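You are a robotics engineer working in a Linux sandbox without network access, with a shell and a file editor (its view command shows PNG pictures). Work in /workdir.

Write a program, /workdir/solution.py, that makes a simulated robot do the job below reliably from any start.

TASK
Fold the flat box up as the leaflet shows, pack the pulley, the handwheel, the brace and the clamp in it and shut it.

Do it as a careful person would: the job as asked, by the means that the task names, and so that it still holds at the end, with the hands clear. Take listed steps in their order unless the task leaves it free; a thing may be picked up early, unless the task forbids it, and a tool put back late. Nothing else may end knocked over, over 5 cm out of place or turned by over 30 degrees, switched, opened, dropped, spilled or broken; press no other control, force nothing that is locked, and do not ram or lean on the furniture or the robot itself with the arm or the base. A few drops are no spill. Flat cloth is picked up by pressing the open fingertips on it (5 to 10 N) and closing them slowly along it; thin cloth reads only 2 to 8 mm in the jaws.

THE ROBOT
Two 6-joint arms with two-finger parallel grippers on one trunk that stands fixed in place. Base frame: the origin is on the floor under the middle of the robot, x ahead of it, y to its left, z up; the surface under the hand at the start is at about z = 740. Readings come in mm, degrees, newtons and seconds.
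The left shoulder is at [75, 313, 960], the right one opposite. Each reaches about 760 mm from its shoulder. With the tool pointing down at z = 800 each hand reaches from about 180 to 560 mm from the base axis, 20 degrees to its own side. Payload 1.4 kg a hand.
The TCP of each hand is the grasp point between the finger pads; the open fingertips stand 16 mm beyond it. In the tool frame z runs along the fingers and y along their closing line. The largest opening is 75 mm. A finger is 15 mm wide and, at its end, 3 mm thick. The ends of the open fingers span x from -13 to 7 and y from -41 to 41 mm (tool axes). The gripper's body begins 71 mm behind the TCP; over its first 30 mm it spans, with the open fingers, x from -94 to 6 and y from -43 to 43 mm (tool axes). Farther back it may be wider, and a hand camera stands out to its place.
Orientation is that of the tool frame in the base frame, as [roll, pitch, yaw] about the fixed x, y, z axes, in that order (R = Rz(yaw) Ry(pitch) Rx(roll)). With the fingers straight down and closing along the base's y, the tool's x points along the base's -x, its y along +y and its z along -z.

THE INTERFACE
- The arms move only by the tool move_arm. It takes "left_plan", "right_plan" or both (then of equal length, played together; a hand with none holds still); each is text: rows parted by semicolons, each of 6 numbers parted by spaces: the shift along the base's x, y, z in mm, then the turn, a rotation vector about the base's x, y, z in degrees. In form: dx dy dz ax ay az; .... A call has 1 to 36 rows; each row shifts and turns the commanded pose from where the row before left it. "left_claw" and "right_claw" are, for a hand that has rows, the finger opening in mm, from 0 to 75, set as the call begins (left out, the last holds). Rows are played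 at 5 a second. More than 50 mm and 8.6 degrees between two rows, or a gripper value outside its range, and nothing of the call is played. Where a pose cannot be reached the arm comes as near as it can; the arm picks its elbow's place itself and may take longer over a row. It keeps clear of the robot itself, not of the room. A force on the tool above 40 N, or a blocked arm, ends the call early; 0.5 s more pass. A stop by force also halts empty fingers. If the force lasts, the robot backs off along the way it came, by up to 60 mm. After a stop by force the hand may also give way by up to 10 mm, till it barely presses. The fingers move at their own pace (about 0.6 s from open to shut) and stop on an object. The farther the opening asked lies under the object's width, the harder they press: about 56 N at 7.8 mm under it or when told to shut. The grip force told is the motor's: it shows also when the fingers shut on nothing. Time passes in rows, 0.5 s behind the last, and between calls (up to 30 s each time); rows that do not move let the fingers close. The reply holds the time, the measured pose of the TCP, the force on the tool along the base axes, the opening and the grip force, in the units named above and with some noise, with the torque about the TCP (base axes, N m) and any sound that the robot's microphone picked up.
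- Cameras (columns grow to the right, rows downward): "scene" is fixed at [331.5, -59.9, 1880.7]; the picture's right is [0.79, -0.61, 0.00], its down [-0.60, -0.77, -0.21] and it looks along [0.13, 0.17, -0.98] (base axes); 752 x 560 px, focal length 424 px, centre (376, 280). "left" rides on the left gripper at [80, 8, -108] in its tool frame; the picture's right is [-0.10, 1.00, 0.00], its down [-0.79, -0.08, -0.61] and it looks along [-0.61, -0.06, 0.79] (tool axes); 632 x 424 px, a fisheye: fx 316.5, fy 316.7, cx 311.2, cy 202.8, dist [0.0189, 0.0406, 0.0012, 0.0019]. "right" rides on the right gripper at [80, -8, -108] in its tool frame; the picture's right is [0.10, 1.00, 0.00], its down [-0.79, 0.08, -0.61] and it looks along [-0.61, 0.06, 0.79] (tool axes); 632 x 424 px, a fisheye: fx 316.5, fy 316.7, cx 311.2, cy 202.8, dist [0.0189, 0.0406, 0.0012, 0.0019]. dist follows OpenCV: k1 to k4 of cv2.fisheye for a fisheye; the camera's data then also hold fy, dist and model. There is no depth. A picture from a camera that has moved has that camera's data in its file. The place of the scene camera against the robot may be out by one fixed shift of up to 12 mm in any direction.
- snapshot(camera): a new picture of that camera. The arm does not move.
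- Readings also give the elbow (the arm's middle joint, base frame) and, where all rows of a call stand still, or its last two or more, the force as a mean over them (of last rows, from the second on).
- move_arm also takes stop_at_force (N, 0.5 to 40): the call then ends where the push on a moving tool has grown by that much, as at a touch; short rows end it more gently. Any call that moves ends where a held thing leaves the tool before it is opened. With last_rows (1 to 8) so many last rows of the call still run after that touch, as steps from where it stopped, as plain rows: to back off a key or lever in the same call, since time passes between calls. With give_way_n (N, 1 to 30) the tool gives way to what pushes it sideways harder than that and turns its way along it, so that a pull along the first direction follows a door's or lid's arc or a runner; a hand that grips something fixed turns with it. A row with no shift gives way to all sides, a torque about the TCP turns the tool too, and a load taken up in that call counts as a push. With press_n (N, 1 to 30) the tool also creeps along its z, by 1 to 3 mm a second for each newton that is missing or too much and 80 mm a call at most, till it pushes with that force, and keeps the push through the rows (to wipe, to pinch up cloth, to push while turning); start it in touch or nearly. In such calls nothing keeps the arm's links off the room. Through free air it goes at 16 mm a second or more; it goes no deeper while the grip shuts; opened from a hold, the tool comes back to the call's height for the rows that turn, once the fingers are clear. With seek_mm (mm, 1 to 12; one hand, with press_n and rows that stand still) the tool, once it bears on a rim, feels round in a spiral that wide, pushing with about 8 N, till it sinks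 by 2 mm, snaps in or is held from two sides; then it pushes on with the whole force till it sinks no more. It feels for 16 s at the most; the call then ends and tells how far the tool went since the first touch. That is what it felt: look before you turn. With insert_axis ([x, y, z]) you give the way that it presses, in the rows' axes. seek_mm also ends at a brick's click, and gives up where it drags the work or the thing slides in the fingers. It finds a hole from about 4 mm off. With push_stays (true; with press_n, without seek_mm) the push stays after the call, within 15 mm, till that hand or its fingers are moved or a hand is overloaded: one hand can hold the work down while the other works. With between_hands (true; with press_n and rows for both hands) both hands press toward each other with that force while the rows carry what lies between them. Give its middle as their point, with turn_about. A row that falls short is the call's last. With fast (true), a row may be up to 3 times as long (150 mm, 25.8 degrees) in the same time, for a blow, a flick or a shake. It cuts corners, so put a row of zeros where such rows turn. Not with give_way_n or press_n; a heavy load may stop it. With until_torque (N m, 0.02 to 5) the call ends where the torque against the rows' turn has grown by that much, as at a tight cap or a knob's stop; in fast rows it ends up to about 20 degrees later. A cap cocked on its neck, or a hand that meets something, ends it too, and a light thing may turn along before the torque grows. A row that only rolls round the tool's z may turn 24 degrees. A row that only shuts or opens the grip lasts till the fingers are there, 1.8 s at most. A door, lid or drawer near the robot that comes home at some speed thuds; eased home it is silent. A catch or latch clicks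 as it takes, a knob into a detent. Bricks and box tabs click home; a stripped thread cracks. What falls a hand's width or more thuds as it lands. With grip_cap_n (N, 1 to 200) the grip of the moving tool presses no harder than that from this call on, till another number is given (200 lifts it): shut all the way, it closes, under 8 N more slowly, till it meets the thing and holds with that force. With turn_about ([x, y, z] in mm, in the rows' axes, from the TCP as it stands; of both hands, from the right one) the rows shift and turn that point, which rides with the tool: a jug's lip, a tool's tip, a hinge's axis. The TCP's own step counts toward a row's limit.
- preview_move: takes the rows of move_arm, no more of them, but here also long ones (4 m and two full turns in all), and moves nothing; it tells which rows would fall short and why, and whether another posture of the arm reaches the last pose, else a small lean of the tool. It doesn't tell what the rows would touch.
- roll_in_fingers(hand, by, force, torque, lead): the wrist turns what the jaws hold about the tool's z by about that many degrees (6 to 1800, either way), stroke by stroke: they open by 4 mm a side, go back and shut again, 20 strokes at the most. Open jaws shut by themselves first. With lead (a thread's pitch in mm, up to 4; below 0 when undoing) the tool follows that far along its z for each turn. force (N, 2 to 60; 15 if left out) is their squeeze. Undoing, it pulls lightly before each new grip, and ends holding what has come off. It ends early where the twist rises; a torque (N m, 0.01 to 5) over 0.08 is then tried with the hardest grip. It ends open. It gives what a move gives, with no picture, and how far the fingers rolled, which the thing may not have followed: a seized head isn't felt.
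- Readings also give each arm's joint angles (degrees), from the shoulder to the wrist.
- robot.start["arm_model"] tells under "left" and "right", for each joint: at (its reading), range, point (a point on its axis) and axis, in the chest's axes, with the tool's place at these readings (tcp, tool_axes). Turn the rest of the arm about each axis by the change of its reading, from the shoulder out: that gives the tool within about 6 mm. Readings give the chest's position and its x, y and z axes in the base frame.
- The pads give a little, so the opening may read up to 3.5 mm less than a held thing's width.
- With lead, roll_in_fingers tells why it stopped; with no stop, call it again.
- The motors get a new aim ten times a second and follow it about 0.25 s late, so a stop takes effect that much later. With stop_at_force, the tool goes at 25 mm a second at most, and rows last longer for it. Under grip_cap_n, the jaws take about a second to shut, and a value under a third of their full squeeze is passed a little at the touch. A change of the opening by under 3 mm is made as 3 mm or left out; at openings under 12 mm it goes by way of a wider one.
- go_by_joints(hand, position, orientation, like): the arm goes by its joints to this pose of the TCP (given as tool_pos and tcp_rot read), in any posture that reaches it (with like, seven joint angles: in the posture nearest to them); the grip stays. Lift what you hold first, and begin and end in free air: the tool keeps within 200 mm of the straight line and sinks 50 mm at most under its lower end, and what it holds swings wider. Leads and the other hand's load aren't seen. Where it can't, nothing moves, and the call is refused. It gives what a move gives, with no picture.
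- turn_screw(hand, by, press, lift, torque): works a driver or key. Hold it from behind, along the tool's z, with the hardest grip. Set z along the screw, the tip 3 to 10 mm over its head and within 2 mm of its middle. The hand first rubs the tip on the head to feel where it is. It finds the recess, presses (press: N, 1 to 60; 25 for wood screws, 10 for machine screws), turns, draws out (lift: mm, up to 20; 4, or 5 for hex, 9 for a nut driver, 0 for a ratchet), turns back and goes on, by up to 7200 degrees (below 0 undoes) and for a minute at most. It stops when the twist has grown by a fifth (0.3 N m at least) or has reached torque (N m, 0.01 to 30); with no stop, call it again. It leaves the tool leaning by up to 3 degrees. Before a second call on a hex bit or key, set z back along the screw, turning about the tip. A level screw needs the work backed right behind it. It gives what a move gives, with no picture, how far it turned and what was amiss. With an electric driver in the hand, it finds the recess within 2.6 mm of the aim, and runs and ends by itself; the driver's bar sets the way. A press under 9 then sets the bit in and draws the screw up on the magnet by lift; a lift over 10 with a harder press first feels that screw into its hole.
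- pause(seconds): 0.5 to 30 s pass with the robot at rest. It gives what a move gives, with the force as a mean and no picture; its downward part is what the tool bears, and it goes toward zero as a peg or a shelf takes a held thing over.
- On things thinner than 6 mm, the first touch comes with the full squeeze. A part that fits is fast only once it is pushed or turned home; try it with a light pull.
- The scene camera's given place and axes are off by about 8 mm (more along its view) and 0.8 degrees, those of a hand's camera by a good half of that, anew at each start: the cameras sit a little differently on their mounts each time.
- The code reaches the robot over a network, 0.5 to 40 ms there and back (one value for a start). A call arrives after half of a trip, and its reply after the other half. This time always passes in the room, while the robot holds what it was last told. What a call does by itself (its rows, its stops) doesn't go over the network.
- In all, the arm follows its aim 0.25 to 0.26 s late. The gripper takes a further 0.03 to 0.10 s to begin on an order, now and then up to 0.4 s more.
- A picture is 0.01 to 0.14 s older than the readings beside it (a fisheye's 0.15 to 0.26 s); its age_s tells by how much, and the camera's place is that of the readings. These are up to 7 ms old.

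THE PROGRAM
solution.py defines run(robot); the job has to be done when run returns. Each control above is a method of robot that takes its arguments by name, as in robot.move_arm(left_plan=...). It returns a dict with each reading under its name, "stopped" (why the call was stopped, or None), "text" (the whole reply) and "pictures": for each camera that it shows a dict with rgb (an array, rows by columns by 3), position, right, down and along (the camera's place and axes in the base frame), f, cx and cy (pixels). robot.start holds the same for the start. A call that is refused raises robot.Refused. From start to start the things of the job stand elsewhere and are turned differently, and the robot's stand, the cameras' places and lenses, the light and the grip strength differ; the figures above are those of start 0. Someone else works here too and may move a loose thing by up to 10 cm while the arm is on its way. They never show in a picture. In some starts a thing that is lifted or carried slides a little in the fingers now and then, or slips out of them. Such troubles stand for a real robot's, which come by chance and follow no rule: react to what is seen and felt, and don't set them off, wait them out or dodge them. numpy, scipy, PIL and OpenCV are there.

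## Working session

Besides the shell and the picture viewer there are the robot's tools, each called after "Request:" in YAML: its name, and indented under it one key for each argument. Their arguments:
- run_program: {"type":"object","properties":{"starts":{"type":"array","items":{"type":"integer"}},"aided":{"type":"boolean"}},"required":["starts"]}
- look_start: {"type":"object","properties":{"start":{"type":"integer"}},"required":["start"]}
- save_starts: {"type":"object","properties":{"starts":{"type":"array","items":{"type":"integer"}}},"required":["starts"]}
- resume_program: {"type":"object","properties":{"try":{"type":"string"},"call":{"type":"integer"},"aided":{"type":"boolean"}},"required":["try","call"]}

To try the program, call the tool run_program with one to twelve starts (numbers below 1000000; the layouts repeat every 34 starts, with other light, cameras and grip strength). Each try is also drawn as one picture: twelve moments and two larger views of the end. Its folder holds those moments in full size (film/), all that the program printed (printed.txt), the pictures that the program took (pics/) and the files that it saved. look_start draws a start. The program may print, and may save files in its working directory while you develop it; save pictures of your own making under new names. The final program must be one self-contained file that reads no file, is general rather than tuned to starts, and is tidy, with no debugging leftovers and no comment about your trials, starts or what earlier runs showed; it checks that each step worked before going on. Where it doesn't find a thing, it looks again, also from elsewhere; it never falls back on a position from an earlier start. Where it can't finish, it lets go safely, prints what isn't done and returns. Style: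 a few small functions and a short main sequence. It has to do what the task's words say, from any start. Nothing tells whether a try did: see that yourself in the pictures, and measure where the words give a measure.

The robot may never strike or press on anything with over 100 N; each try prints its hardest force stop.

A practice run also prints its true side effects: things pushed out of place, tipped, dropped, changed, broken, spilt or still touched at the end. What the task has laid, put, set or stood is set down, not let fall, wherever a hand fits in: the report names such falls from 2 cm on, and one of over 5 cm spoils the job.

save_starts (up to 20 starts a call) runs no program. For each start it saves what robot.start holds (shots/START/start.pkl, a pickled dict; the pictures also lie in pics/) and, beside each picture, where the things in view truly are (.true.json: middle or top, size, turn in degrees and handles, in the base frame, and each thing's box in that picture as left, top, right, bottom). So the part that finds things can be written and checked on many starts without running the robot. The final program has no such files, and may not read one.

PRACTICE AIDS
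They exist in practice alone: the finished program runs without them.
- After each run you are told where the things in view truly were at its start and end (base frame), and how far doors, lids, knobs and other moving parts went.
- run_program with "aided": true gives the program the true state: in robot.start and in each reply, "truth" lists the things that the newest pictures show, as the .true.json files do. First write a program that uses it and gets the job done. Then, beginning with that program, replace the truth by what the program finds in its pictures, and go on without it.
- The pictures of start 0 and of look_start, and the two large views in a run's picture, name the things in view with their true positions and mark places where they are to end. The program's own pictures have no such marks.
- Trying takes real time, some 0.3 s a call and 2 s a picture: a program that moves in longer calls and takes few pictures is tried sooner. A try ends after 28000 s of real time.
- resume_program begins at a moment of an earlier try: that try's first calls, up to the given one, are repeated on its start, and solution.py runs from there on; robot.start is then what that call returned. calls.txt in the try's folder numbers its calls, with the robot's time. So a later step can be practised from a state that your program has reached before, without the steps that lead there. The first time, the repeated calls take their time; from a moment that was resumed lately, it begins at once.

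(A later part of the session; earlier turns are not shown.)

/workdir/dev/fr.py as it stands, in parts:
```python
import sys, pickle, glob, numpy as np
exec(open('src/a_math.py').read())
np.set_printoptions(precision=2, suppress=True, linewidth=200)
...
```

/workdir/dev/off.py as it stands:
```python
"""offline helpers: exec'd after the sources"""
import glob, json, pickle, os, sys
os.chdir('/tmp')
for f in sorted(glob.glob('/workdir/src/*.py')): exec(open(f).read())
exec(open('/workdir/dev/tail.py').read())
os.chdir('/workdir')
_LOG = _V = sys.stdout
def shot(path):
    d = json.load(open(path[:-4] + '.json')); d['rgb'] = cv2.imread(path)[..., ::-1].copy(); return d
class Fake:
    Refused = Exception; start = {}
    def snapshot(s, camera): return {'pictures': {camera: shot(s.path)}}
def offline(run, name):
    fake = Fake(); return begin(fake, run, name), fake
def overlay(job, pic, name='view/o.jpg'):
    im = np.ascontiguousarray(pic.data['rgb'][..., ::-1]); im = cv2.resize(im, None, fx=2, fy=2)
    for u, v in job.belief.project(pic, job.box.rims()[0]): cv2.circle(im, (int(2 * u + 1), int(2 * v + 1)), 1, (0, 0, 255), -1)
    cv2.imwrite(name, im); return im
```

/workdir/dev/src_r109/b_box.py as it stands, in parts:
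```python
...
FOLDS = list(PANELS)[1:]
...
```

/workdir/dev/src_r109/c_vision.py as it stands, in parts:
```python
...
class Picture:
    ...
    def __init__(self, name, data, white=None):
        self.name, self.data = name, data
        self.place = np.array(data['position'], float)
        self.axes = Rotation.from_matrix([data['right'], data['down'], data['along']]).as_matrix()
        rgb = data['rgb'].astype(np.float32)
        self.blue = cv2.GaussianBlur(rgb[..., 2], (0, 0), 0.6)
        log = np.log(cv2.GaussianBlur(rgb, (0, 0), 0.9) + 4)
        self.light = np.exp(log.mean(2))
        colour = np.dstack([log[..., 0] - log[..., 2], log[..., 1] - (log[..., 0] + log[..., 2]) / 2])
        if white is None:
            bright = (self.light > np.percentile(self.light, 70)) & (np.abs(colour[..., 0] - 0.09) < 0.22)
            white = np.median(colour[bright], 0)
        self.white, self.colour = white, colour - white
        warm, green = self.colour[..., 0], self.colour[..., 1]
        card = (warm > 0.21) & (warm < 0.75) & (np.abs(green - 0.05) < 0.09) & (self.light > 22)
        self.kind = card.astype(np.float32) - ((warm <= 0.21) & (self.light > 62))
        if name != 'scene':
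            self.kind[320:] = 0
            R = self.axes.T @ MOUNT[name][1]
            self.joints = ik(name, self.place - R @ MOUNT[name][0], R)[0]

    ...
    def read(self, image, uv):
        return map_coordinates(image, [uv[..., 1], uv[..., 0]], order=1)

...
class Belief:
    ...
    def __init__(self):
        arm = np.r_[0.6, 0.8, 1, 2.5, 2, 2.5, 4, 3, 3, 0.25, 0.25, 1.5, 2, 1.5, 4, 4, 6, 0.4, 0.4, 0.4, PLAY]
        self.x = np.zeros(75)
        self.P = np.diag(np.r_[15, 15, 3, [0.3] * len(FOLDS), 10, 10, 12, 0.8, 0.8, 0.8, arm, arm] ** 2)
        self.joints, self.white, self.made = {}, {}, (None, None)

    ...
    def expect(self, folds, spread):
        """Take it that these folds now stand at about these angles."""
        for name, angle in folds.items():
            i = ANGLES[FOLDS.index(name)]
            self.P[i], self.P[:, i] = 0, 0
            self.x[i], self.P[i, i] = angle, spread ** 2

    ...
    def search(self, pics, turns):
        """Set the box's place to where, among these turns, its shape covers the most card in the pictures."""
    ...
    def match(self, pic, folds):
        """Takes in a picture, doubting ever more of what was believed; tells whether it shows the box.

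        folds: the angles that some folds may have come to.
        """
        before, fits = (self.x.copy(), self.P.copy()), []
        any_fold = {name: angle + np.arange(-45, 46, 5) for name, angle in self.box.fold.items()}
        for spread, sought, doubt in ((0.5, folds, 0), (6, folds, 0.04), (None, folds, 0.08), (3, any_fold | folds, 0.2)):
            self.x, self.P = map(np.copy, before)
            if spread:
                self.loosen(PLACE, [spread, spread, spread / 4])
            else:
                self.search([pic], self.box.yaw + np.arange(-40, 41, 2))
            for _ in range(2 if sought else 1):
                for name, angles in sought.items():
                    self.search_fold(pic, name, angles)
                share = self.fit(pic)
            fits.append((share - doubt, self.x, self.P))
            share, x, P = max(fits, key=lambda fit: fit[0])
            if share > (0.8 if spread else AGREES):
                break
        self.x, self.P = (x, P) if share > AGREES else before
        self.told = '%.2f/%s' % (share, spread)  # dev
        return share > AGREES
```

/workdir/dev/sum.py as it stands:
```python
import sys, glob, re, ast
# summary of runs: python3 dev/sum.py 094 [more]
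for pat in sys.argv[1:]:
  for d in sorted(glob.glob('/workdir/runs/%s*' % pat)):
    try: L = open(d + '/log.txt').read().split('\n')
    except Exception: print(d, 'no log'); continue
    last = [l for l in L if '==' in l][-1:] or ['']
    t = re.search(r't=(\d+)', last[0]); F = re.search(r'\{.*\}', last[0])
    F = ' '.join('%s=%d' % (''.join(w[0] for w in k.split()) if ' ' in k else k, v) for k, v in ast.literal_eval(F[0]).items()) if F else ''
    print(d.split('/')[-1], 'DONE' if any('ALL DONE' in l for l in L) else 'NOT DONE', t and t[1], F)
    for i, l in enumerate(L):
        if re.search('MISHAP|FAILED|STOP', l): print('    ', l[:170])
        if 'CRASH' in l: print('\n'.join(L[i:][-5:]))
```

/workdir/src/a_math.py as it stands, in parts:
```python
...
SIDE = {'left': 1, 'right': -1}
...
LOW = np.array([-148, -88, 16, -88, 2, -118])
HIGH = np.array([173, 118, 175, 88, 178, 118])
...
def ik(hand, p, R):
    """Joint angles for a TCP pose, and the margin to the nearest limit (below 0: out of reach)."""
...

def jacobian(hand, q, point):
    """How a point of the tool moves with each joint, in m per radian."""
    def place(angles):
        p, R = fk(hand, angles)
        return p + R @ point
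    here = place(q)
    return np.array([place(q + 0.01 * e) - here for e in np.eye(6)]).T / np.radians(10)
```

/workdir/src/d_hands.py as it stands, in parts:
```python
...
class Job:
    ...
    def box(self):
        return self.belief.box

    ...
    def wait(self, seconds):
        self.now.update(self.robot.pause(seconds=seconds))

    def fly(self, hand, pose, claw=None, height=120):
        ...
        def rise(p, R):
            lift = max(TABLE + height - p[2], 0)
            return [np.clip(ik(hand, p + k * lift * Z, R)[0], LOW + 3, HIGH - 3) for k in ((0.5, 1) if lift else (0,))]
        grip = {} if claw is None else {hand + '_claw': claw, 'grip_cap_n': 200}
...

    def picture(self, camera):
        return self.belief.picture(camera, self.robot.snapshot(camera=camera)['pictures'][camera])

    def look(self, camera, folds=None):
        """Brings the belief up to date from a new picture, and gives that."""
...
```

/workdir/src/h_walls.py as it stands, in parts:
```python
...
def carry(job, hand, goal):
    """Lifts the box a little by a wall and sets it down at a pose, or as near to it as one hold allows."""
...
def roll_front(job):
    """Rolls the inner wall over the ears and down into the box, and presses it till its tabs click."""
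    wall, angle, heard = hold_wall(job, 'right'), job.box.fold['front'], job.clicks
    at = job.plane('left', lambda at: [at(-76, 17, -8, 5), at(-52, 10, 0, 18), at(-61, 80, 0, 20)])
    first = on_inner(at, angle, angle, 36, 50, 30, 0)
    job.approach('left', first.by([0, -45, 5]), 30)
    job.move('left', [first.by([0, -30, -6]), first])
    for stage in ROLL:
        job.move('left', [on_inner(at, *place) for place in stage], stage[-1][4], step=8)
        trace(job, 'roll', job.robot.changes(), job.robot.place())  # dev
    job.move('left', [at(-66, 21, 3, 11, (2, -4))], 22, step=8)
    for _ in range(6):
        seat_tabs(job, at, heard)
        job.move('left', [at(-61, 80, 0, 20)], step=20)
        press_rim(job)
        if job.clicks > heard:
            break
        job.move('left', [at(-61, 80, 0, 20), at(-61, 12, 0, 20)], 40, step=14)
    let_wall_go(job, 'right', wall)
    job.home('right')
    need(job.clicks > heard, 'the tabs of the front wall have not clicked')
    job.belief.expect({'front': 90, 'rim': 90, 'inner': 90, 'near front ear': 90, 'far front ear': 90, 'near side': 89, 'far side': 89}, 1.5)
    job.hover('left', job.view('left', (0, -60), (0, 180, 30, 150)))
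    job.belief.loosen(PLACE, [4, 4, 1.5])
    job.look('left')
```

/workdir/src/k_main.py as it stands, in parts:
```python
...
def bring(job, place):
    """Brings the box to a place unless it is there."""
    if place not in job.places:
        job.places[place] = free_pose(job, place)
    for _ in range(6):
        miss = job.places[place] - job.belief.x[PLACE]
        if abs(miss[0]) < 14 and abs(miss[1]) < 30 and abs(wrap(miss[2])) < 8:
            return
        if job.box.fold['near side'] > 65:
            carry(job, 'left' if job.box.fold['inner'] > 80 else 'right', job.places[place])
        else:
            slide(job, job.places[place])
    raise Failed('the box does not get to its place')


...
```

Request:
resume_program:
  try: "113_start224"
  call: 321
  aided: true

```text
start 224: the program ran to its end; ended at 898 s after 8 calls; force stops 0; side effects: none; picture: runs/114_start224/film.png
truly, at the start (base frame, mm): flat box middle [472.0, -234.0, 741.0], turned -158.0 degrees; pulley middle [520.0, 214.0, 753.0], turned -114.0 degrees; flat box inside top [473.0, -236.0, 743.0], turned -158.0 degrees; handwheel middle [489.0, 143.0, 753.0], turned -104.0 degrees; brace middle [592.0, 183.0, 753.0], turned -122.0 degrees; clamp middle [560.0, 111.0, 753.0], turned -89.0 degrees; flat box right front ear middle [320.0, -176.0, 741.0], turned to -0.0 degrees (shut 90.0, open 0.0); flat box right side middle [360.0, -279.0, 741.0], turned to 0.0 degrees (shut 90.0, open 0.0); flat box front wall middle [432.0, -133.0, 741.0], turned to -0.0 degrees (shut 90.0, open 0.0); flat box wall top middle [422.0, -108.0, 741.0], turned to -0.0 degrees (shut 90.0, open 0.0); flat box inner wall middle [412.0, -83.0, 741.0], turned to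 -0.0 degrees (shut 90.0, open 0.0); flat box right back ear middle [400.0, -379.0, 741.0], turned to 0.0 degrees (shut 90.0, open 0.0); flat box back wall middle [512.0, -335.0, 741.0], turned to -0.0 degrees (shut 90.0, open 0.0); flat box left front ear middle [544.0, -87.0, 741.0], turned to -0.0 degrees (shut 90.0, open 0.0); flat box left side middle [584.0, -190.0, 741.0], turned to 0.0 degrees (shut 90.0, open 0.0); flat box left back ear middle [624.0, -290.0, 741.0], turned to 0.0 degrees (shut 90.0, open 0.0)
truly, at the end (base frame, mm): flat box middle [447.0, -81.0, 741.0], turned 132.0 degrees; flat box inside top [446.0, -82.0, 743.0], turned 132.0 degrees; handwheel middle [489.0, 143.0, 753.0], turned -104.0 degrees; brace middle [592.0, 183.0, 753.0], turned -122.0 degrees; clamp middle [560.0, 111.0, 753.0], turned -89.0 degrees; flat box wall top middle [507.0, -26.0, 790.0], turned to 86.5 degrees (shut 90.0, open 0.0); flat box front wall middle [509.0, -24.0, 766.0], turned to 89.4 degrees (shut 90.0, open 0.0); flat box inner wall middle [504.0, -29.0, 766.0], turned to 92.6 degrees (shut 90.0, open 0.0); flat box right front ear middle [461.0, 23.0, 766.0], turned to 89.6 degrees (shut 90.0, open 0.0); flat box left front ear middle [552.0, -76.0, 766.0], turned to 89.6 degrees (shut 90.0, open 0.0); flat box right side middle [382.0, -10.0, 766.0], turned to 89.2 degrees (shut 90.0, open 0.0); flat box left side middle [512.0, -153.0, 766.0], turned to 89.1 degrees (shut 90.0, open 0.0); flat box right back ear middle [341.0, -84.0, 766.0], turned to 90.7 degrees (shut 90.0, open 0.0); flat box left back ear middle [435.0, -187.0, 766.0], turned to 90.4 degrees (shut 90.0, open 0.0); order tray middle [540.0, 163.0, 745.0], turned -114.0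 degrees; flat box back wall middle [372.0, -150.0, 758.0], turned to 42.7 degrees (shut 90.0, open 0.0)
truly, parts that move: flat box right front ear turns from 90 (shut) to 0 (open) degrees: -0 at the start, -2.2 to 146 on the way, 89.6 at the end; flat box right side turns from 90 (shut) to 0 (open) degrees: 0 at the start, 0 to 135.5 on the way, 89.2 at the end; flat box front wall turns from 90 (shut) to 0 (open) degrees: -0 at the start, -1.1 to 90.7 on the way, 89.4 at the end; flat box wall top turns from 90 (shut) to 0 (open) degrees: -0 at the start, -0.3 to 97.2 on the way, 86.5 at the end; flat box inner wall turns from 90 (shut) to 0 (open) degrees: -0 at the start, -0 to 110.3 on the way, 92.6 at the end; flat box right back ear turns from 90 (shut) to 0 (open) degrees: 0 at the start, -2.2 to 153.6 on the way, 90.7 at the end; flat box back wall turns from 90 (shut) to 0 (open) degrees: -0 at the start, -0.5 to 43.4 on the way, 42.7 at the end; flat box left front ear turns from 90 (shut) to 0 (open) degrees: -0 at the start, -1.6 to 146 on the way, 89.6 at the end
0 [ 31.8  67.4  33.3  60.   79.3 -18.5] [31.8, 68.3, 0.0, 31.2, 61.1, 79.4, -18.6] 0.93 [465.9 -90.2 130.4] [ 0.1 -0.5 -2.1 -1.2 -1.3 -1.3]
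1 [ 31.8  67.7  33.5  60.7  79.3 -18.5] [31.8, 68.7, 0.0, 31.2, 61.9, 79.4, -18.6] 0.97 [464.6 -86.4 130.7] [ 0.2 -0.   0.1  0.8  0.2 -0.6]
2 [ 31.8  67.7  33.5  60.7  79.3 -18.5] [31.8, 68.7, 0.0, 31.2, 61.9, 79.4, -18.6] 0.95 [464.6 -86.4 130.7] [ 0.2 -0.   0.1  0.7  0.2 -0.6]
3 [ 31.9  67.   35.1  59.7  79.3 -18.5] [31.8, 67.9, 0.0, 33.2, 60.7, 79.4, -18.6] 0.97 [464.2 -86.2 130.8] [ 0.2 -0.   0.1  0.7  0.3 -0.5]
```

```bash
cd /workdir && cat dev/c1.py; python3 dev/sum.py 113_start211; ls runs/113_start211/pics | tail -40 | tr '\n' ' '; grep -n "pulley\|clamp" runs/113_start211/moves.txt | cut -c1-160 | head
```

```text
exec(open('/workdir/dev/off.py').read())
np.set_printoptions(precision=2)
# colours of the parts in the left camera, by run
for d in sorted(glob.glob('runs/113_start*')+glob.glob('runs/109_start*')+glob.glob('runs/10[45]_start*')):
    try: job,fake=offline(d[5:],'press rim')
    except Exception: continue
    T=job.robot.T; n=job.robot.n
    fs=[f for f in sorted(glob.glob(d+'/pics/*_left.png'))]
    for f in fs:
        pic=Picture('left',shot(f),job.belief.white['left'])
        c=np.array(T['pulley']['centre'])+[0,0,8]
        if np.linalg.norm(pic.place-c)<215 and int(f.split('/')[-1][:3])>n: break
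    else: continue
    out=[]
    for part in PARTS:
        off=np.array([0.,0,0])+(np.r_[job.belief.x[:2]-job.robot.place()[:2],0] if hasattr(job.robot,'new') else 0)
        uv=job.belief.project(pic,np.array([np.array([*job.parts[part],TABLE+20])])) [0].astype(int)
        u,v=uv; 
        if not(25<u<600 and 25<v<300): out.append(part[:3]+' -'); continue
        col=pic.colour[v-25:v+25,u-25:u+25].reshape(-1,2); rgb=pic.data['rgb'][v-25:v+25,u-25:u+25].reshape(-1,3)
        m=(col*[1,2])@(np.array(PARTS[part])*[1,2]); m=m>0.5*np.percentile(m,97)
        out.append('%s %s %s'%(part[:3],np.median(rgb[m],0).astype(int),np.median(col[m],0)))
    print(d[5:],job.belief.white['left'],' '.join(out))
113_start211 NOT DONE 1033 front=89 rim=90 inner=89 back=40 lid=13 flap=57 ns=89 fs=89 nw=90 fw=91 nfe=90 ffe=90 nbe=90 fbe=90
     360 MISHAP pack pulley the pulley has gone  [ 361.  -75. -180.]
     367 MISHAP pack pulley the pulley has gone  [ 361.  -75. -180.]
     374 MISHAP pack pulley the pulley has gone  [ 361.  -75. -180.]
     381 MISHAP pack pulley the pulley has gone  [ 361.  -75. -180.]
     388 MISHAP pack pulley the pulley has gone  [ 361.  -75. -180.]
     388 FAILED the pulley has gone
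378_left.json 378_left.png 384_left.json 384_left.png 386_left.json 386_left.png 390_right.json 390_right.png 406_left.json 406_left.png 408_scene.json 408_scene.png 410_left.json 410_left.png 412_left.json 412_left.png 415_scene.json 415_scene.png 417_left.json 417_left.png 419_left.json 419_left.png 422_scene.json 422_scene.png 424_left.json 424_left.png 426_left.json 426_left.png 429_scene.json 429_scene.png 431_left.json 431_left.png 433_left.json 433_left.png 436_scene.json 436_scene.png 438_left.json 438_left.png 440_left.json 440_left.png 457:354 pulley 0.13 pulley [416. 256.] 348 [414.0, 257.0, 753.0]
460:358 pulley 0.52 pulley [418. 256.] 348 [414.0, 257.0, 753.0]
463:360 pulley 0.05 pulley [419. 257.] 348 [414.0, 257.0, 753.0]
464:360 MISHAP pack pulley the pulley has gone  [ 361.  -75. -180.]
470:365 pulley 0.6 pulley [417. 256.] 348 [414.0, 257.0, 753.0]
473:367 pulley 0.04 pulley [418. 257.] 348 [414.0, 257.0, 753.0]
474:367 MISHAP pack pulley the pulley has gone  [ 361.  -75. -180.]
480:372 pulley 0.47 pulley [417. 256.] 348 [414.0, 257.0, 753.0]
483:374 pulley 0.05 pulley [418. 258.] 348 [414.0, 257.0, 753.0]
484:374 MISHAP pack pulley the pulley has gone  [ 361.  -75. -180.]
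```

```bash
cd /workdir && python3 - <<'E'
import cv2,numpy as np
ims=[cv2.imread('runs/113_start211/pics/%s_left.png'%n) for n in ('410','417','419','424')]
cv2.imwrite('view/o.jpg',np.vstack([np.hstack(ims[:2]),np.hstack(ims[2:])]))
E
python3 dev/c1.py | cut -c1-250
```

```text
104_start0 [0.06 0.01] pul [156  74  29] [1.52 0.06] han - bra [43 33 80] [-0.62 -0.5 ] cla -
104_start1 [0.14 0.  ] pul - han - bra - cla -
104_start13 [0.02 0.03] pul [199 102  42] [1.46 0.06] han [ 43 127 126] [-1.04  0.49] bra - cla -
104_start17 [-0.02  0.01] pul - han - bra - cla -
104_start22 [0.09 0.02] pul - han - bra - cla -
104_start24 [0.01 0.02] pul [185  95  41] [1.46 0.05] han - bra [42 35 79] [-0.6  -0.49] cla [105  86  11] [1.94 0.76]
104_start5 [0.02 0.02] pul - han - bra - cla -
104_start8 [-0.02  0.02] pul - han - bra - cla -
105_start37 [0.02 0.  ] pul [167  81  34] [1.49 0.05] han - bra [50 40 98] [-0.63 -0.52] cla -
105_start44 [0.   0.04] pul - han - bra - cla -
105_start48 [0.11 0.05] pul - han - bra - cla -
105_start56 [0.09 0.02] pul - han - bra - cla -
105_start67 [0.09 0.03] pul - han - bra - cla -
109_start112 [0.1  0.02] pul - han - bra - cla -
109_start123 [0.05 0.03] pul - han - bra - cla -
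109_start60 [0.05 0.01] pul [200  99  41] [1.44 0.06] han [37 88 88] [-0.87  0.4 ] bra [41 32 76] [-0.61 -0.52] cla [71 56  6] [1.86 0.72]
109_start69 [ 0.09 -0.  ] pul - han - bra - cla -
109_start74 [0.07 0.03] pul - han - bra - cla -
109_start76 [0.15 0.03] pul - han - bra - cla -
109_start77 [0.04 0.04] pul - han - bra - cla -
109_start92 [0.08 0.01] pul [163  79  32] [1.47 0.05] han - bra [34 26 63] [-0.63 -0.53] cla [100  77   8] [1.94 0.74]
113_start206 [0.1  0.03] pul - han - bra - cla -
113_start208 [0.19 0.03] pul [253 121  43] [1.51 0.1 ] han [41 88 79] [-0.83  0.4 ] bra [ 83  66 116] [-0.57 -0.46] cla [70 52  5] [1.84 0.71]
113_start211 [0. 0.] pul [254 188  78] [1.15 0.27] han [ 79 217 207] [-0.94  0.52] bra [ 63  50 105] [-0.46 -0.4 ] cla [148 117  23] [1.69 0.63]
113_start215 [0.14 0.01] pul [217 101  39] [1.49 0.06] han - bra [55 41 95] [-0.63 -0.53] cla -
113_start216 [0.15 0.04] pul [221 109  41] [1.47 0.08] han [ 49 136 124] [-1.02  0.49] bra [47 36 75] [-0.58 -0.48] cla [85 65  6] [2.   0.78]
113_start219 [-0.03  0.02] pul [169  87  37] [1.46 0.05] han - bra [35 30 70] [-0.61 -0.48] cla [112  93  15] [1.73 0.66]
113_start220 [0.11 0.03] pul [196  95  35] [1.54 0.08] han - bra [ 60  47 104] [-0.61 -0.5 ] cla [103  77   7] [1.87 0.72]
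113_start223 [0.01 0.01] pul [201 102  44] [1.42 0.05] han [36 85 86] [-0.86  0.4 ] bra [39 31 75] [-0.6  -0.51] cla [88 69 10] [1.72 0.65]
113_start233 [0.09 0.05] pul - han - bra - cla -
113_start236 [-0.05  0.05] pul - han - bra - cla -
```

View /workdir/view/o.jpg

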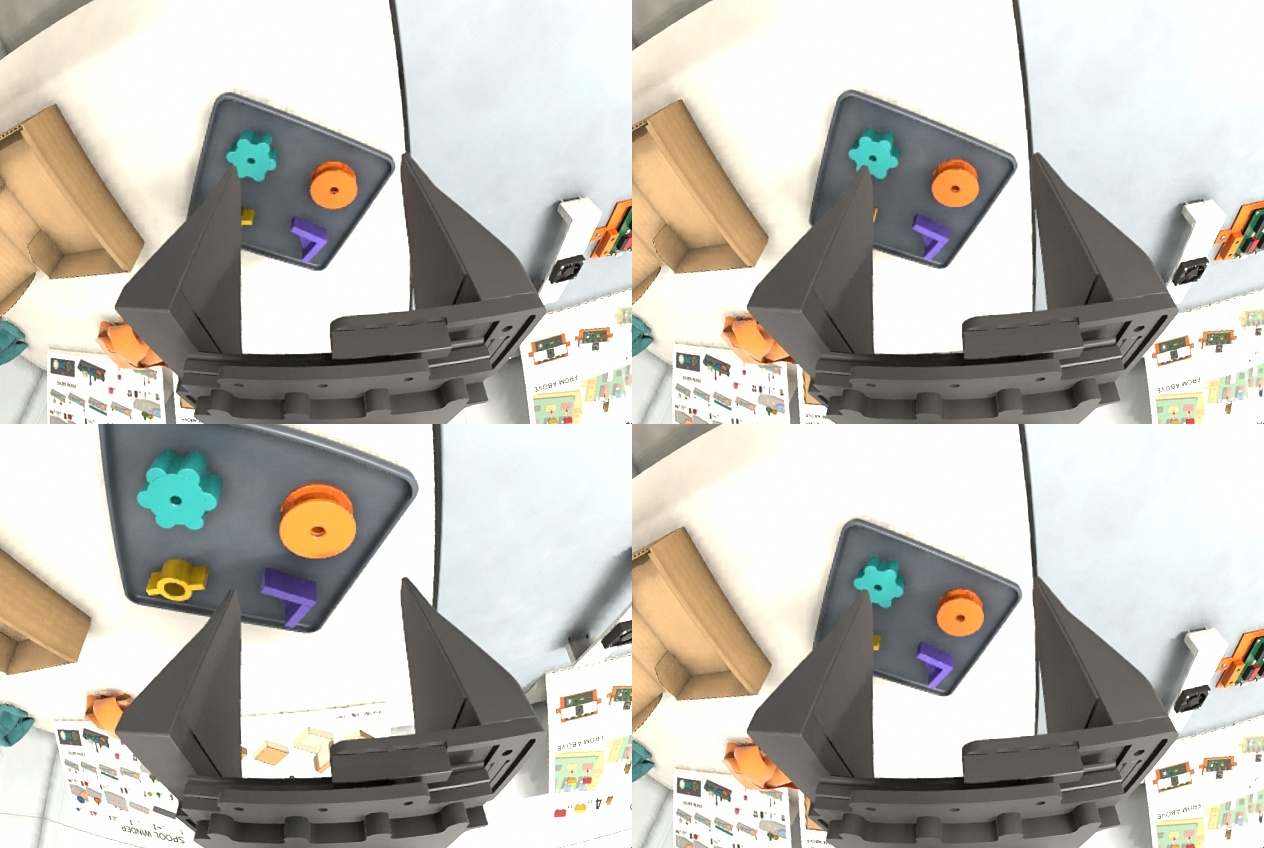

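```bash
cd /workdir && cp -r src dev/src_r113 && python3 - <<'E'
import re
def sub(f,a,b):
    s=open(f).read(); assert s.count(a)==1,(f,a,s.count(a)); open(f,'w').write(s.replace(a,b))
sub('src/c_vision.py',"""        self.light = np.exp(log.mean(2))
""","""        self.light = np.exp(log.mean(2))
        orange = log[..., 1] - log[..., 2]
        burnt = (log[..., 0] > np.log(253)) & (orange > 0.6) & (orange < 1.05)
        log[burnt, 0] = np.maximum(log[..., 0], log[..., 1] + orange)[burnt]
""")
sub('src/c_vision.py',"self.joints, self.white, self.made = {}, {}, (None, None)","self.joints, self.white, self.made, self.locked = {}, {}, (None, None), {}")
sub('src/c_vision.py',"any_fold = {name: angle + np.arange(-45, 46, 5) for name, angle in self.box.fold.items()}",
 "any_fold = {name: self.box.fold[name] + np.arange(-45, 46, 5) for name in FOLDS if name not in self.locked}")
sub('src/h_walls.py',"""    job.belief.expect({'front': 90, 'rim': 90, 'inner': 90, 'near front ear': 90, 'far front ear': 90, 'near side': 89, 'far side': 89}, 1.5)
""","""    job.belief.locked = {name: 89.5 for name in FOLDS if re.search('front|rim|inner|side', name)}
    job.belief.expect(job.belief.locked, 1.5)
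""")
sub('src/k_main.py',"""        if job.box.fold['near side'] > 65:
            carry(job, 'left' if job.box.fold['inner'] > 80 else 'right', job.places[place])""",
"""        if job.box.fold['near side'] > 65:
            carry(job, 'left' if job.belief.locked else 'right', job.places[place])""")
sub('src/d_hands.py',"""    def picture(self, camera):
""","""    def picture(self, camera):
        if camera in SIDE:
            self.wait(0.5)  # a picture is older than its readings, so the arm has to be at rest
""")
sub('src/a_math.py','''def jacobian(''','''def drawn_in(hand, p, R):
    """Joint angles for a pose that is moved toward the arm's foot as far as it takes to keep the elbow bent."""
    inward = np.r_[[60, 300 * SIDE[hand]] - p[:2], 0]
    nearer = (ik(hand, p + k * inward, R)[0] for k in np.arange(0, 0.25, 0.01))
    return np.clip(next((q for q in nearer if q[2] > 30), ik(hand, p, R)[0]), LOW + 3, HIGH - 3)


def jacobian(''')
sub('src/d_hands.py',"return [np.clip(ik(hand, p + k * lift * Z, R)[0], LOW + 3, HIGH - 3) for k in ((0.5, 1) if lift else (0,))]",
"return [drawn_in(hand, p + k * lift * Z, R) for k in ((0.5, 1) if lift else (0,))]")
E
grep -n "" runs/113_start206/moves.txt | sed -n '/== press rim/,/== pack pulley/p' | cut -c1-200; python3 dev/sum.py 113 | cut -c1-200
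```

```text
433:341 == press rim t=924 [ 362.2  -79.8 -178.7] {'front': 89, 'rim': 92, 'inner': 88, 'back': 40, 'lid': 13, 'flap': 57, 'near side': 90, 'far side': 90, 'near wing': 91, 'far wing': 92, 'near front
434:342 look_near l [  90 -327  128] F [ 1 -1  0] w 75.0 g 0   
435:343 pulley 0.91 pulley [374. 226.] 348 [374.0, 225.0, 753.0]
436:343 choose plan_grip l [[0, 0, 0], 0, 42, 20, 90] 23
437:344 take_part l [ -18 -303   66] F [ 0  0 -2] w 75.0 g 0   
438:345 pulley 0.87 pulley [377. 227.] 348 [374.0, 225.0, 753.0]
439:345 choose plan_grip l [[0, 0, 0], 0, 42, 20, 90] 23
440:346 take_part l [ -19 -304   24] F [ 1  0 -5] w 63.8 g 0 stopped in row 7 (left hand): the force on the tool passed its limit a  
441:346 MISHAP pack pulley a hand has met something  [ 362.  -80. -179.]
442:347 withdraw l [  -2 -311   94] F [ 1 -1  2] w 75.0 g 0   
443:348 withdraw l [ 110 -589  190] F [-1 -1 -1] w 75.0 g 0   
444:349 search scene 1.17
445:349 look scene 0.79/None [359.5 -83.  180.7] err [-2.5 -3.  -0.3] {'back': (43, 40), 'lid': (10, 13)}
446:350 look_near l [  67 -331  131] F [ 2 -1  0] w 75.0 g 0   
447:351 pulley 0.93 pulley [358. 197.] 348 [359.0, 196.0, 753.0]
448:351 choose plan_grip l [[0, 0, 0], -30, 42, 20, 90] 22
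449:352 take_part l [  -1 -280   64] F [-1  1 -1] w 75.0 g 0   
450:353 pulley 0.89 pulley [360. 194.] 348 [359.0, 196.0, 753.0]
451:353 choose plan_grip l [[0, 0, 0], -45, 42, 20, 90] 22
452:354 take_part l [  -2 -278   11] F [-1  0 -2] w 63.8 g 0   
453:355 take_part l [  -3 -278   10] F [ 0 -2  1] w 40.3 g 49   
454:356 pack l [  -2 -276   63] F [1 1 3] w 40.3 g 50   
455:357 pack l [-42  28  72] F [-3  3  0] w 40.3 g 50   
456:358 look left 0.97/0.5 [359.6 -83.1 180.6] err [-2.5 -3.4 -0.6] 
457:359 set_down l [-42  30  11] F [-1  2  0] w 40.3 g 50   
458:359 laid 40.3 [-0.9  2.  -0.5]
459:360 set_down l [-42  30  11] F [0 1 0] w 52.4 g 0   
460:361 set_down l [-41  30  68] F [0 1 2] w 52.4 g 0   
461:362 look_near l [ 27 -55 128] F [0 1 0] w 75.0 g 0   
462:363 pulley 0.73 pulley [ 403. -114.] 348 [406.0, -110.0, 752.0]
463:363 == pack pulley t=964 [ 362.2  -79.8 -178.7] {'front': 89, 'rim': 92, 'inner': 88, 'back': 40, 'lid': 13, 'flap': 57, 'near side': 90, 'far side': 90, 'near wing': 91, 'far wing': 92, 'near fro
113_start206 DONE 1137 front=89 rim=91 inner=88 back=88 lid=95 flap=85 ns=90 fs=90 nw=90 fw=91 nfe=90 ffe=90 nbe=89 fbe=89
     236 roll_front STOP stopped in row 3 (left hand): the held thing left the tool; the comman 
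     346 take_part STOP stopped in row 7 (left hand): the force on the tool passed its limit a 
     346 MISHAP pack pulley a hand has met something  [ 362.  -80. -179.]
113_start208 DONE 1322 front=89 rim=90 inner=89 back=88 lid=95 flap=85 ns=90 fs=90 nw=90 fw=90 nfe=90 ffe=90 nbe=89 fbe=89
     171 push_over STOP stopped in row 6 (right hand): the force on the tool passed its limit  
     171 MISHAP fold side near side a hand has met something  [ 414.6 -203.8  174.9]
     315 roll_front STOP stopped in row 3 (left hand): the held thing left the tool; the comman 
113_start211 NOT DONE 1033 front=89 rim=90 inner=89 back=40 lid=13 flap=57 ns=89 fs=89 nw=90 fw=91 nfe=90 ffe=90 nbe=90 fbe=90
     360 MISHAP pack pulley the pulley has gone  [ 361.  -75. -180.]
     367 MISHAP pack pulley the pulley has gone  [ 361.  -75. -180.]
     374 MISHAP pack pulley the pulley has gone  [ 361.  -75. -180.]
     381 MISHAP pack pulley the pulley has gone  [ 361.  -75. -180.]
     388 MISHAP pack pulley the pulley has gone  [ 361.  -75. -180.]
     388 FAILED the pulley has gone
113_start215 DONE 1144 front=89 rim=91 inner=89 back=88 lid=95 flap=85 ns=90 fs=90 nw=90 fw=91 nfe=90 ffe=90 nbe=90 fbe=90
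113_start216 DONE 1099 front=89 rim=87 inner=92 back=88 lid=94 flap=86 ns=90 fs=90 nw=90 fw=90 nfe=90 ffe=90 nbe=90 fbe=90
     221 roll_front STOP stopped in row 3 (left hand): the held thing left the tool; the comman 
113_start219 DONE 1141 front=89 rim=90 inner=89 back=88 lid=95 flap=85 ns=90 fs=90 nw=90 fw=90 nfe=90 ffe=90 nbe=90 fbe=90
     28 stroke STOP stopped in row 19 (right hand): the force on the tool passed its limit 
113_start220 DONE 1131 front=89 rim=91 inner=89 back=89 lid=93 flap=87 ns=90 fs=90 nw=90 fw=91 nfe=90 ffe=90 nbe=90 fbe=90
     244 roll_front STOP stopped in row 3 (left hand): the held thing left the tool; the comman 
113_start222 NOT DONE 1139 front=90 rim=86 inner=95 back=32 lid=7 ns=89 fs=89 nw=89 fw=92 nfe=90 ffe=90 nbe=90 fbe=90
     22 MISHAP calibrate left the box has been moved  [ 309.8 -304.6 -152.4]
     270 roll_front STOP stopped in row 1 (left hand): the held thing left the tool; the comman 
     360 MISHAP fold flap the wall is not in the fingers  [ 505. -227.  103.]
     379 bend_on_lid STOP  ['right hand out of reach, approached as far as the arm can: row 13 (row 13: joint 4 at its end (1 is at the sho']
     380 bend_on_lid STOP  ['right hand out of reach, approached as far as the arm can: row 5 (row 5: joint 4 at its end (1 is at the shoul']
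     380 MISHAP fold flap the right hand does not get through  [ 362.8 -192.2 -179.2]
     391 bend_on_lid STOP  ['right hand out of reach, approached as far as the arm can: row 13 (row 13: joint 4 at its end (1 is at the sho']
     392 bend_on_lid STOP  ['right hand out of reach, approached as far as the arm can: row 6 (row 6: joint 4 at its end (1 is at the shoul']
     392 MISHAP fold flap the right hand does not get through  [ 362.6 -190.7 -179.1]
     403 bend_on_lid STOP  ['right hand out of reach, approached as far as the arm can: row 13 (row 13: joint 4 at its end (1 is at the sho']
     404 bend_on_lid STOP  ['right hand out of reach, approached as far as the arm can: row 5 (row 5: joint 4 at its end (1 is at the shoul']
     404 MISHAP fold flap the right hand does not get through  [ 362.6 -189.2 -179.1]
     415 bend_on_lid STOP  ['right hand out of reach, approached as far as the arm can: row 13 (row 13: joint 4 at its end (1 is at the sho']
     416 bend_on_lid STOP  ['right hand out of reach, approached as far as the arm can: row 5 (row 5: joint 4 at its end (1 is at the shoul']
     416 MISHAP fold flap the right hand does not get through  [ 362.3 -188.2 -179.1]
     416 FAILED the right hand does not get through
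113_start223 DONE 1229 front=89 rim=90 inner=89 back=88 lid=95 flap=85 ns=90 fs=90 nw=90 fw=90 nfe=90 ffe=90 nbe=90 fbe=90
     122 push_over STOP stopped in row 5 (right hand): the force on the tool passed its limit  
     122 MISHAP fold side near side a hand has met something  [ 413.  -198.8 -177.3]
     274 roll_front STOP stopped in row 3 (left hand): the held thing left the tool; the comman 
113_start224 NOT DONE 944 front=89 rim=86 inner=93 back=43 lid=13 flap=-4 ns=89 fs=89 nw=90 fw=91 nfe=90 ffe=90 nbe=91 fbe=90
     316 hold_wall STOP  ['left hand out of reach, approached as far as the arm can: row 5 (row 5: joint 4 at its end (1 is at the should']
     317 hold_wall STOP  ["left hand out of reach, approached as far as the arm can: row 5 (row 5: the arm can't take that pose from this"]
     317 MISHAP fold flap the left hand does not get through  [447.  -81.  132.5]
     318 withdraw STOP  ['left hand out of reach, approached as far as the arm can: row 5 (row 5: joint 4 at its end (1 is at the should']
     322 MISHAP fold flap the box is not as expected  [447.  -81.  132.5]
     327 MISHAP fold flap the box is not as expected  [447.  -81.  132.5]
     332 MISHAP fold flap the box is not as expected  [447.  -81.  132.5]
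     337 MISHAP fold flap the box is not as expected  [447.  -81.  132.5]
     337 FAILED the box is not as expected
113_start233 DONE 1308 front=89 rim=91 inner=88 back=88 lid=95 flap=85 ns=90 fs=90 nw=90 fw=91 nfe=90 ffe=90 nbe=90 fbe=90
113_start236 DONE 1217 front=89 rim=88 inner=91 back=88 lid=95 flap=85 ns=90 fs=90 nw=90 fw=90 nfe=90 ffe=90 nbe=90 fbe=90
```

```bash
cd /workdir && grep -n "" runs/113_start223/moves.txt | sed -n '/== fold side far/,/== fold side near/p' | cut -c1-170 | sed -n '8,75p'; echo; grep -E "^(16[0-9]|17[0-2]) " runs/113_start208/moves.txt | cut -c1-170; echo;  grep -E "^(2[2-9]|3[0-1]) " runs/113_start219/moves.txt | cut -c1-220
```

```text
129:96 stroke r [-71  44  58] F [0 1 2] w 66.0 g 0   
130:97 drag r [  4 -50 125] F [0 0 1] w 66.0 g 0   
131:98 look right 0.88/0.5 [ 409.4 -196.8  182.5] err [-2.8  0.2 -0. ] 
132:98 slide [ 409.4 -196.8  182.5] [ 412.4 -266.7] [ 410 -200  180] [ 412.2 -197.  -177.5]
133:98 choose fold_side r [12, 20, -18, 1] 22
134:99 fold_side r [178 296 187] F [1 0 1] w 66.0 g 0   
135:99 choose pin l [0, 0] 56
136:100 pin l [-38 -73  63] F [ 1  1 -1] w 75.0 g 0   
137:101 look left 1.00/0.5 [ 410.7 -197.1  182.6] err [-1.5 -0.1  0. ] 
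138:102 pin l [-34 -69  -2] F [  0  -1 -26] w 74.9 g 0   
139:103 fold_side r [118  48  31] F [ 0  0 -1] w 75.0 g 0   
140:104 look right 0.98/0.5 [ 409.5 -197.5  182.4] err [-2.9 -0.3 -0.1] 
141:105 feel r [117  46  10] F [ 0  0 -2] w 75.0 g 0   
142:106 feel r [115  46   8] F [ -3   1 -14] w 74.7 g 0   
143:106 level 2.3
144:107 fold_side r [115  44  20] F [2 0 1] w 75.0 g 0   
145:108 bite r [113  45   4] F [  3  -1 -22] w 74.6 g 0   
146:109 bite r [117  46   3] F [ -3   0 -26] w 60.0 g 7   
147:110 bite r [113  46   7] F [ -8  -1 -24] w 58.2 g 14   {'near side': 8}
148:111 bite r [112  46  10] F [ -9   1 -18] w 57.8 g 11   {'near side': 16}
149:112 bite r [111  46  12] F [ -8   1 -22] w 57.4 g 9   {'near side': 20}
150:113 bite r [110  45  14] F [ -9  -1 -20] w 56.4 g 10   {'near side': 27}
151:114 let_go r [125  43  20] F [3 0 2] w 75.0 g 0   {'near side': 7}
152:115 bite r [114  45   4] F [  1  -1 -26] w 74.6 g 0   
153:116 bite r [116  45   4] F [  0   1 -24] w 60.0 g 6   
154:117 bite r [114  45   7] F [ -8   1 -17] w 56.6 g 12   {'near side': 14}
155:118 bite r [112  46  10] F [ -9   2 -20] w 56.1 g 9   {'near side': 22}
156:119 bite r [112  45  12] F [-10   0 -20] w 55.4 g 12   {'near side': 27}
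157:120 bite r [111  45  14] F [ -6   0 -20] w 53.7 g 10   {'near side': 35}
158:121 let_go r [122  44  20] F [2 0 1] w 74.7 g 0   {'near side': 12}
159:122 push_over r [118  43  11] F [ 0  0 -2] w 59.7 g 0 stopped in row 5 (right hand): the force on the tool passed its limit   
160:122 MISHAP fold side near side a hand has met something  [ 413.  -198.8 -177.3]
161:123 withdraw r [128  59  77] F [0 1 1] w 74.7 g 0   
162:124 withdraw l [ -34 -100   53] F [ 1 -2  2] w 75.0 g 0   
163:125 withdraw l [ 137 -707  177] F [-1  0 -2] w 75.0 g 0   
164:126 withdraw r [176 298 185] F [ 1  1 -1] w 74.7 g 0   
165:127 search scene 1.15
166:127 look scene 1.00/0.5 [ 408.1 -198.   182.7] err [-2.9 -2.  -0.3] {'near side': (0, 12)}
167:127 choose fold_side r [12, 20, -18, 1] 22
168:127 choose pin l [0, 0] 56
169:128 pin l [-37 -76  62] F [ 0  0 -2] w 75.0 g 0   
170:129 look left 0.69/None [ 408.3 -197.6  182.6] err [-3.1 -1.4 -0.2] {'near side': (0, 12)}
171:130 pin l [-32 -69  -7] F [  1   0 -28] w 75.0 g 0   
172:131 fold_side r [116  44  30] F [-1  2 -1] w 74.7 g 0   
173:132 look right 0.85/0.5 [ 408.7 -197.8  182.7] err [-4.1  1.4 -0. ] {'near side': (0, 12)}
174:133 feel r [119  46  12] F [2 1 2] w 74.7 g 0   
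175:134 feel r [120  45  10] F [-2 -1 -5] w 74.6 g 0   
176:135 feel r [120  45   9] F [ -3   0 -12] w 74.5 g 0   
177:135 level 2.3
178:136 fold_side r [119  44  24] F [1 0 1] w 74.7 g 0   
179:137 bite r [117  46   4] F [  4   0 -26] w 74.2 g 0   
180:138 bite r [118  46   4] F [ -4   0 -23] w 58.4 g 7   
181:139 bite r [114  46   7] F [-8  1 -9] w 53.4 g 5   {'near side': 18}
182:140 bite r [114  46  10] F [ -8   1 -17] w 51.0 g 10   {'near side': 26}
183:141 bite r [114  46  11] F [ -7   1 -20] w 50.2 g 12   {'near side': 31}
184:142 bite r [112  46  13] F [ -8   1 -23] w 49.6 g 10   {'near side': 38}
185:143 let_go r [130  44  22] F [ 3 -1  1] w 74.6 g 0   {'near side': 14}
186:144 bite r [118  45   4] F [  4   0 -25] w 74.1 g 0   
187:145 bite r [117  46   4] F [ -1   1 -15] w 55.3 g 4   
188:146 let_go r [114  44  23] F [4 0 2] w 75.0 g 0   
189:147 bite r [120  46   4] F [  4   0 -27] w 74.5 g 0   
190:148 bite r [123  47   4] F [ -3   1 -26] w 56.6 g 4   
191:149 let_go r [118  45  21] F [4 1 2] w 74.6 g 0   
192:150 bite r [119  45   4] F [  4  -2 -24] w 74.1 g 0   
193:151 bite r [120  47   4] F [ -3   1 -26] w 57.8 g 7   
194:152 bite r [115  47   7] F [ -8   1 -12] w 51.8 g 0   {'near side': 18}
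195:153 bite r [115  46   9] F [ -9  -1 -21] w 50.0 g 13   {'near side': 25}
196:154 bite r [114  47  11] F [ -8   1 -20] w 49.8 g 12   {'near side': 30}

160 bite r [111  47  12] F [ -6   1 -20] w 59.8 g 13   {'near side': 15}
161 bite r [110  47  13] F [ -8   0 -20] w 59.4 g 11   {'near side': 20}
162 bite r [105  47  15] F [ -6   1 -20] w 50.8 g 0   {'near side': 6}
163 let_go r [127  44  23] F [2 0 2] w 74.8 g 0   
164 bite r [119  46   4] F [  2   0 -27] w 74.4 g 0   
165 bite r [118  46   5] F [ -2  -1 -26] w 61.2 g 8   
166 bite r [114  46   8] F [ -9   1 -22] w 56.8 g 12   {'near side': 12}
167 bite r [113  46  12] F [ -8   0 -18] w 56.2 g 10   {'near side': 20}
168 bite r [112  46  13] F [ -7   0 -21] w 55.2 g 11   {'near side': 25}
169 bite r [110  46  16] F [ -7   0 -22] w 53.6 g 10   {'near side': 32}
170 let_go r [128  44  21] F [2 0 2] w 74.8 g 0   {'near side': 11}
171 push_over r [125  45  13] F [ 1  0 -2] w 59.6 g 0 stopped in row 6 (right hand): the force on the tool passed its limit   
171 MISHAP fold side near side a hand has met something  [ 414.6 -203.8  174.9]
172 withdraw r [132  59  77] F [0 0 3] w 74.8 g 0   

22 spin r [-14 390 186] F [2 0 0] w 60.0 g 0   
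22 choose spin l ['left', 10] 35
22 choose spin r ['right', 10] 22
23 stroke l [  6 -52  39] F [ 2 -2 -1] w 0.0 g 44   
24 stroke r [ -5 191  40] F [ 0  1 -1] w 0.0 g 46   
25 look right 0.98/0.5 [ 368.9 -136.7  161.1] err [12.  -2.4 -0.2] 
26 stroke l [  6 -51  10] F [-2  1 -2] w 0.0 g 44   
27 stroke r [ -6 192   9] F [ 0  0 -1] w 0.0 g 46   
28 stroke l [ 49 -36   8] F [-4  3 -1] w 0.0 g 44 stopped in row 19 (right hand): the force on the tool passed its limit  
28 stroke r [-63 178   5] F [ 1 -1 -1] w 0.0 g 0 stopped in row 19 (right hand): the force on the tool passed its limit  
28 time_s: 66.8 | left_tool_pos: [332.7, -84.6, 763.4] | left_tcp_rot: [180.0, 11.2, 125.2] | left_contact_force: [-2.5, 4.1, 1.2] | left_torque: [-0.01, -0.07, -0.02] | left_gripper_width: 0.0 | left_grip_force: 43.9 | 
29 stroke l [ 52 -37  64] F [ 1 -1  0] w 0.0 g 44   
29 stroke r [-64 177  64] F [-4  0  0] w 0.0 g 0   
30 spin l [ 322 -565  182] F [ 1  1 -1] w 0.0 g 44   
31 lookouts r [-16 389 185] F [-2  1  2] w 0.0 g 0   
```

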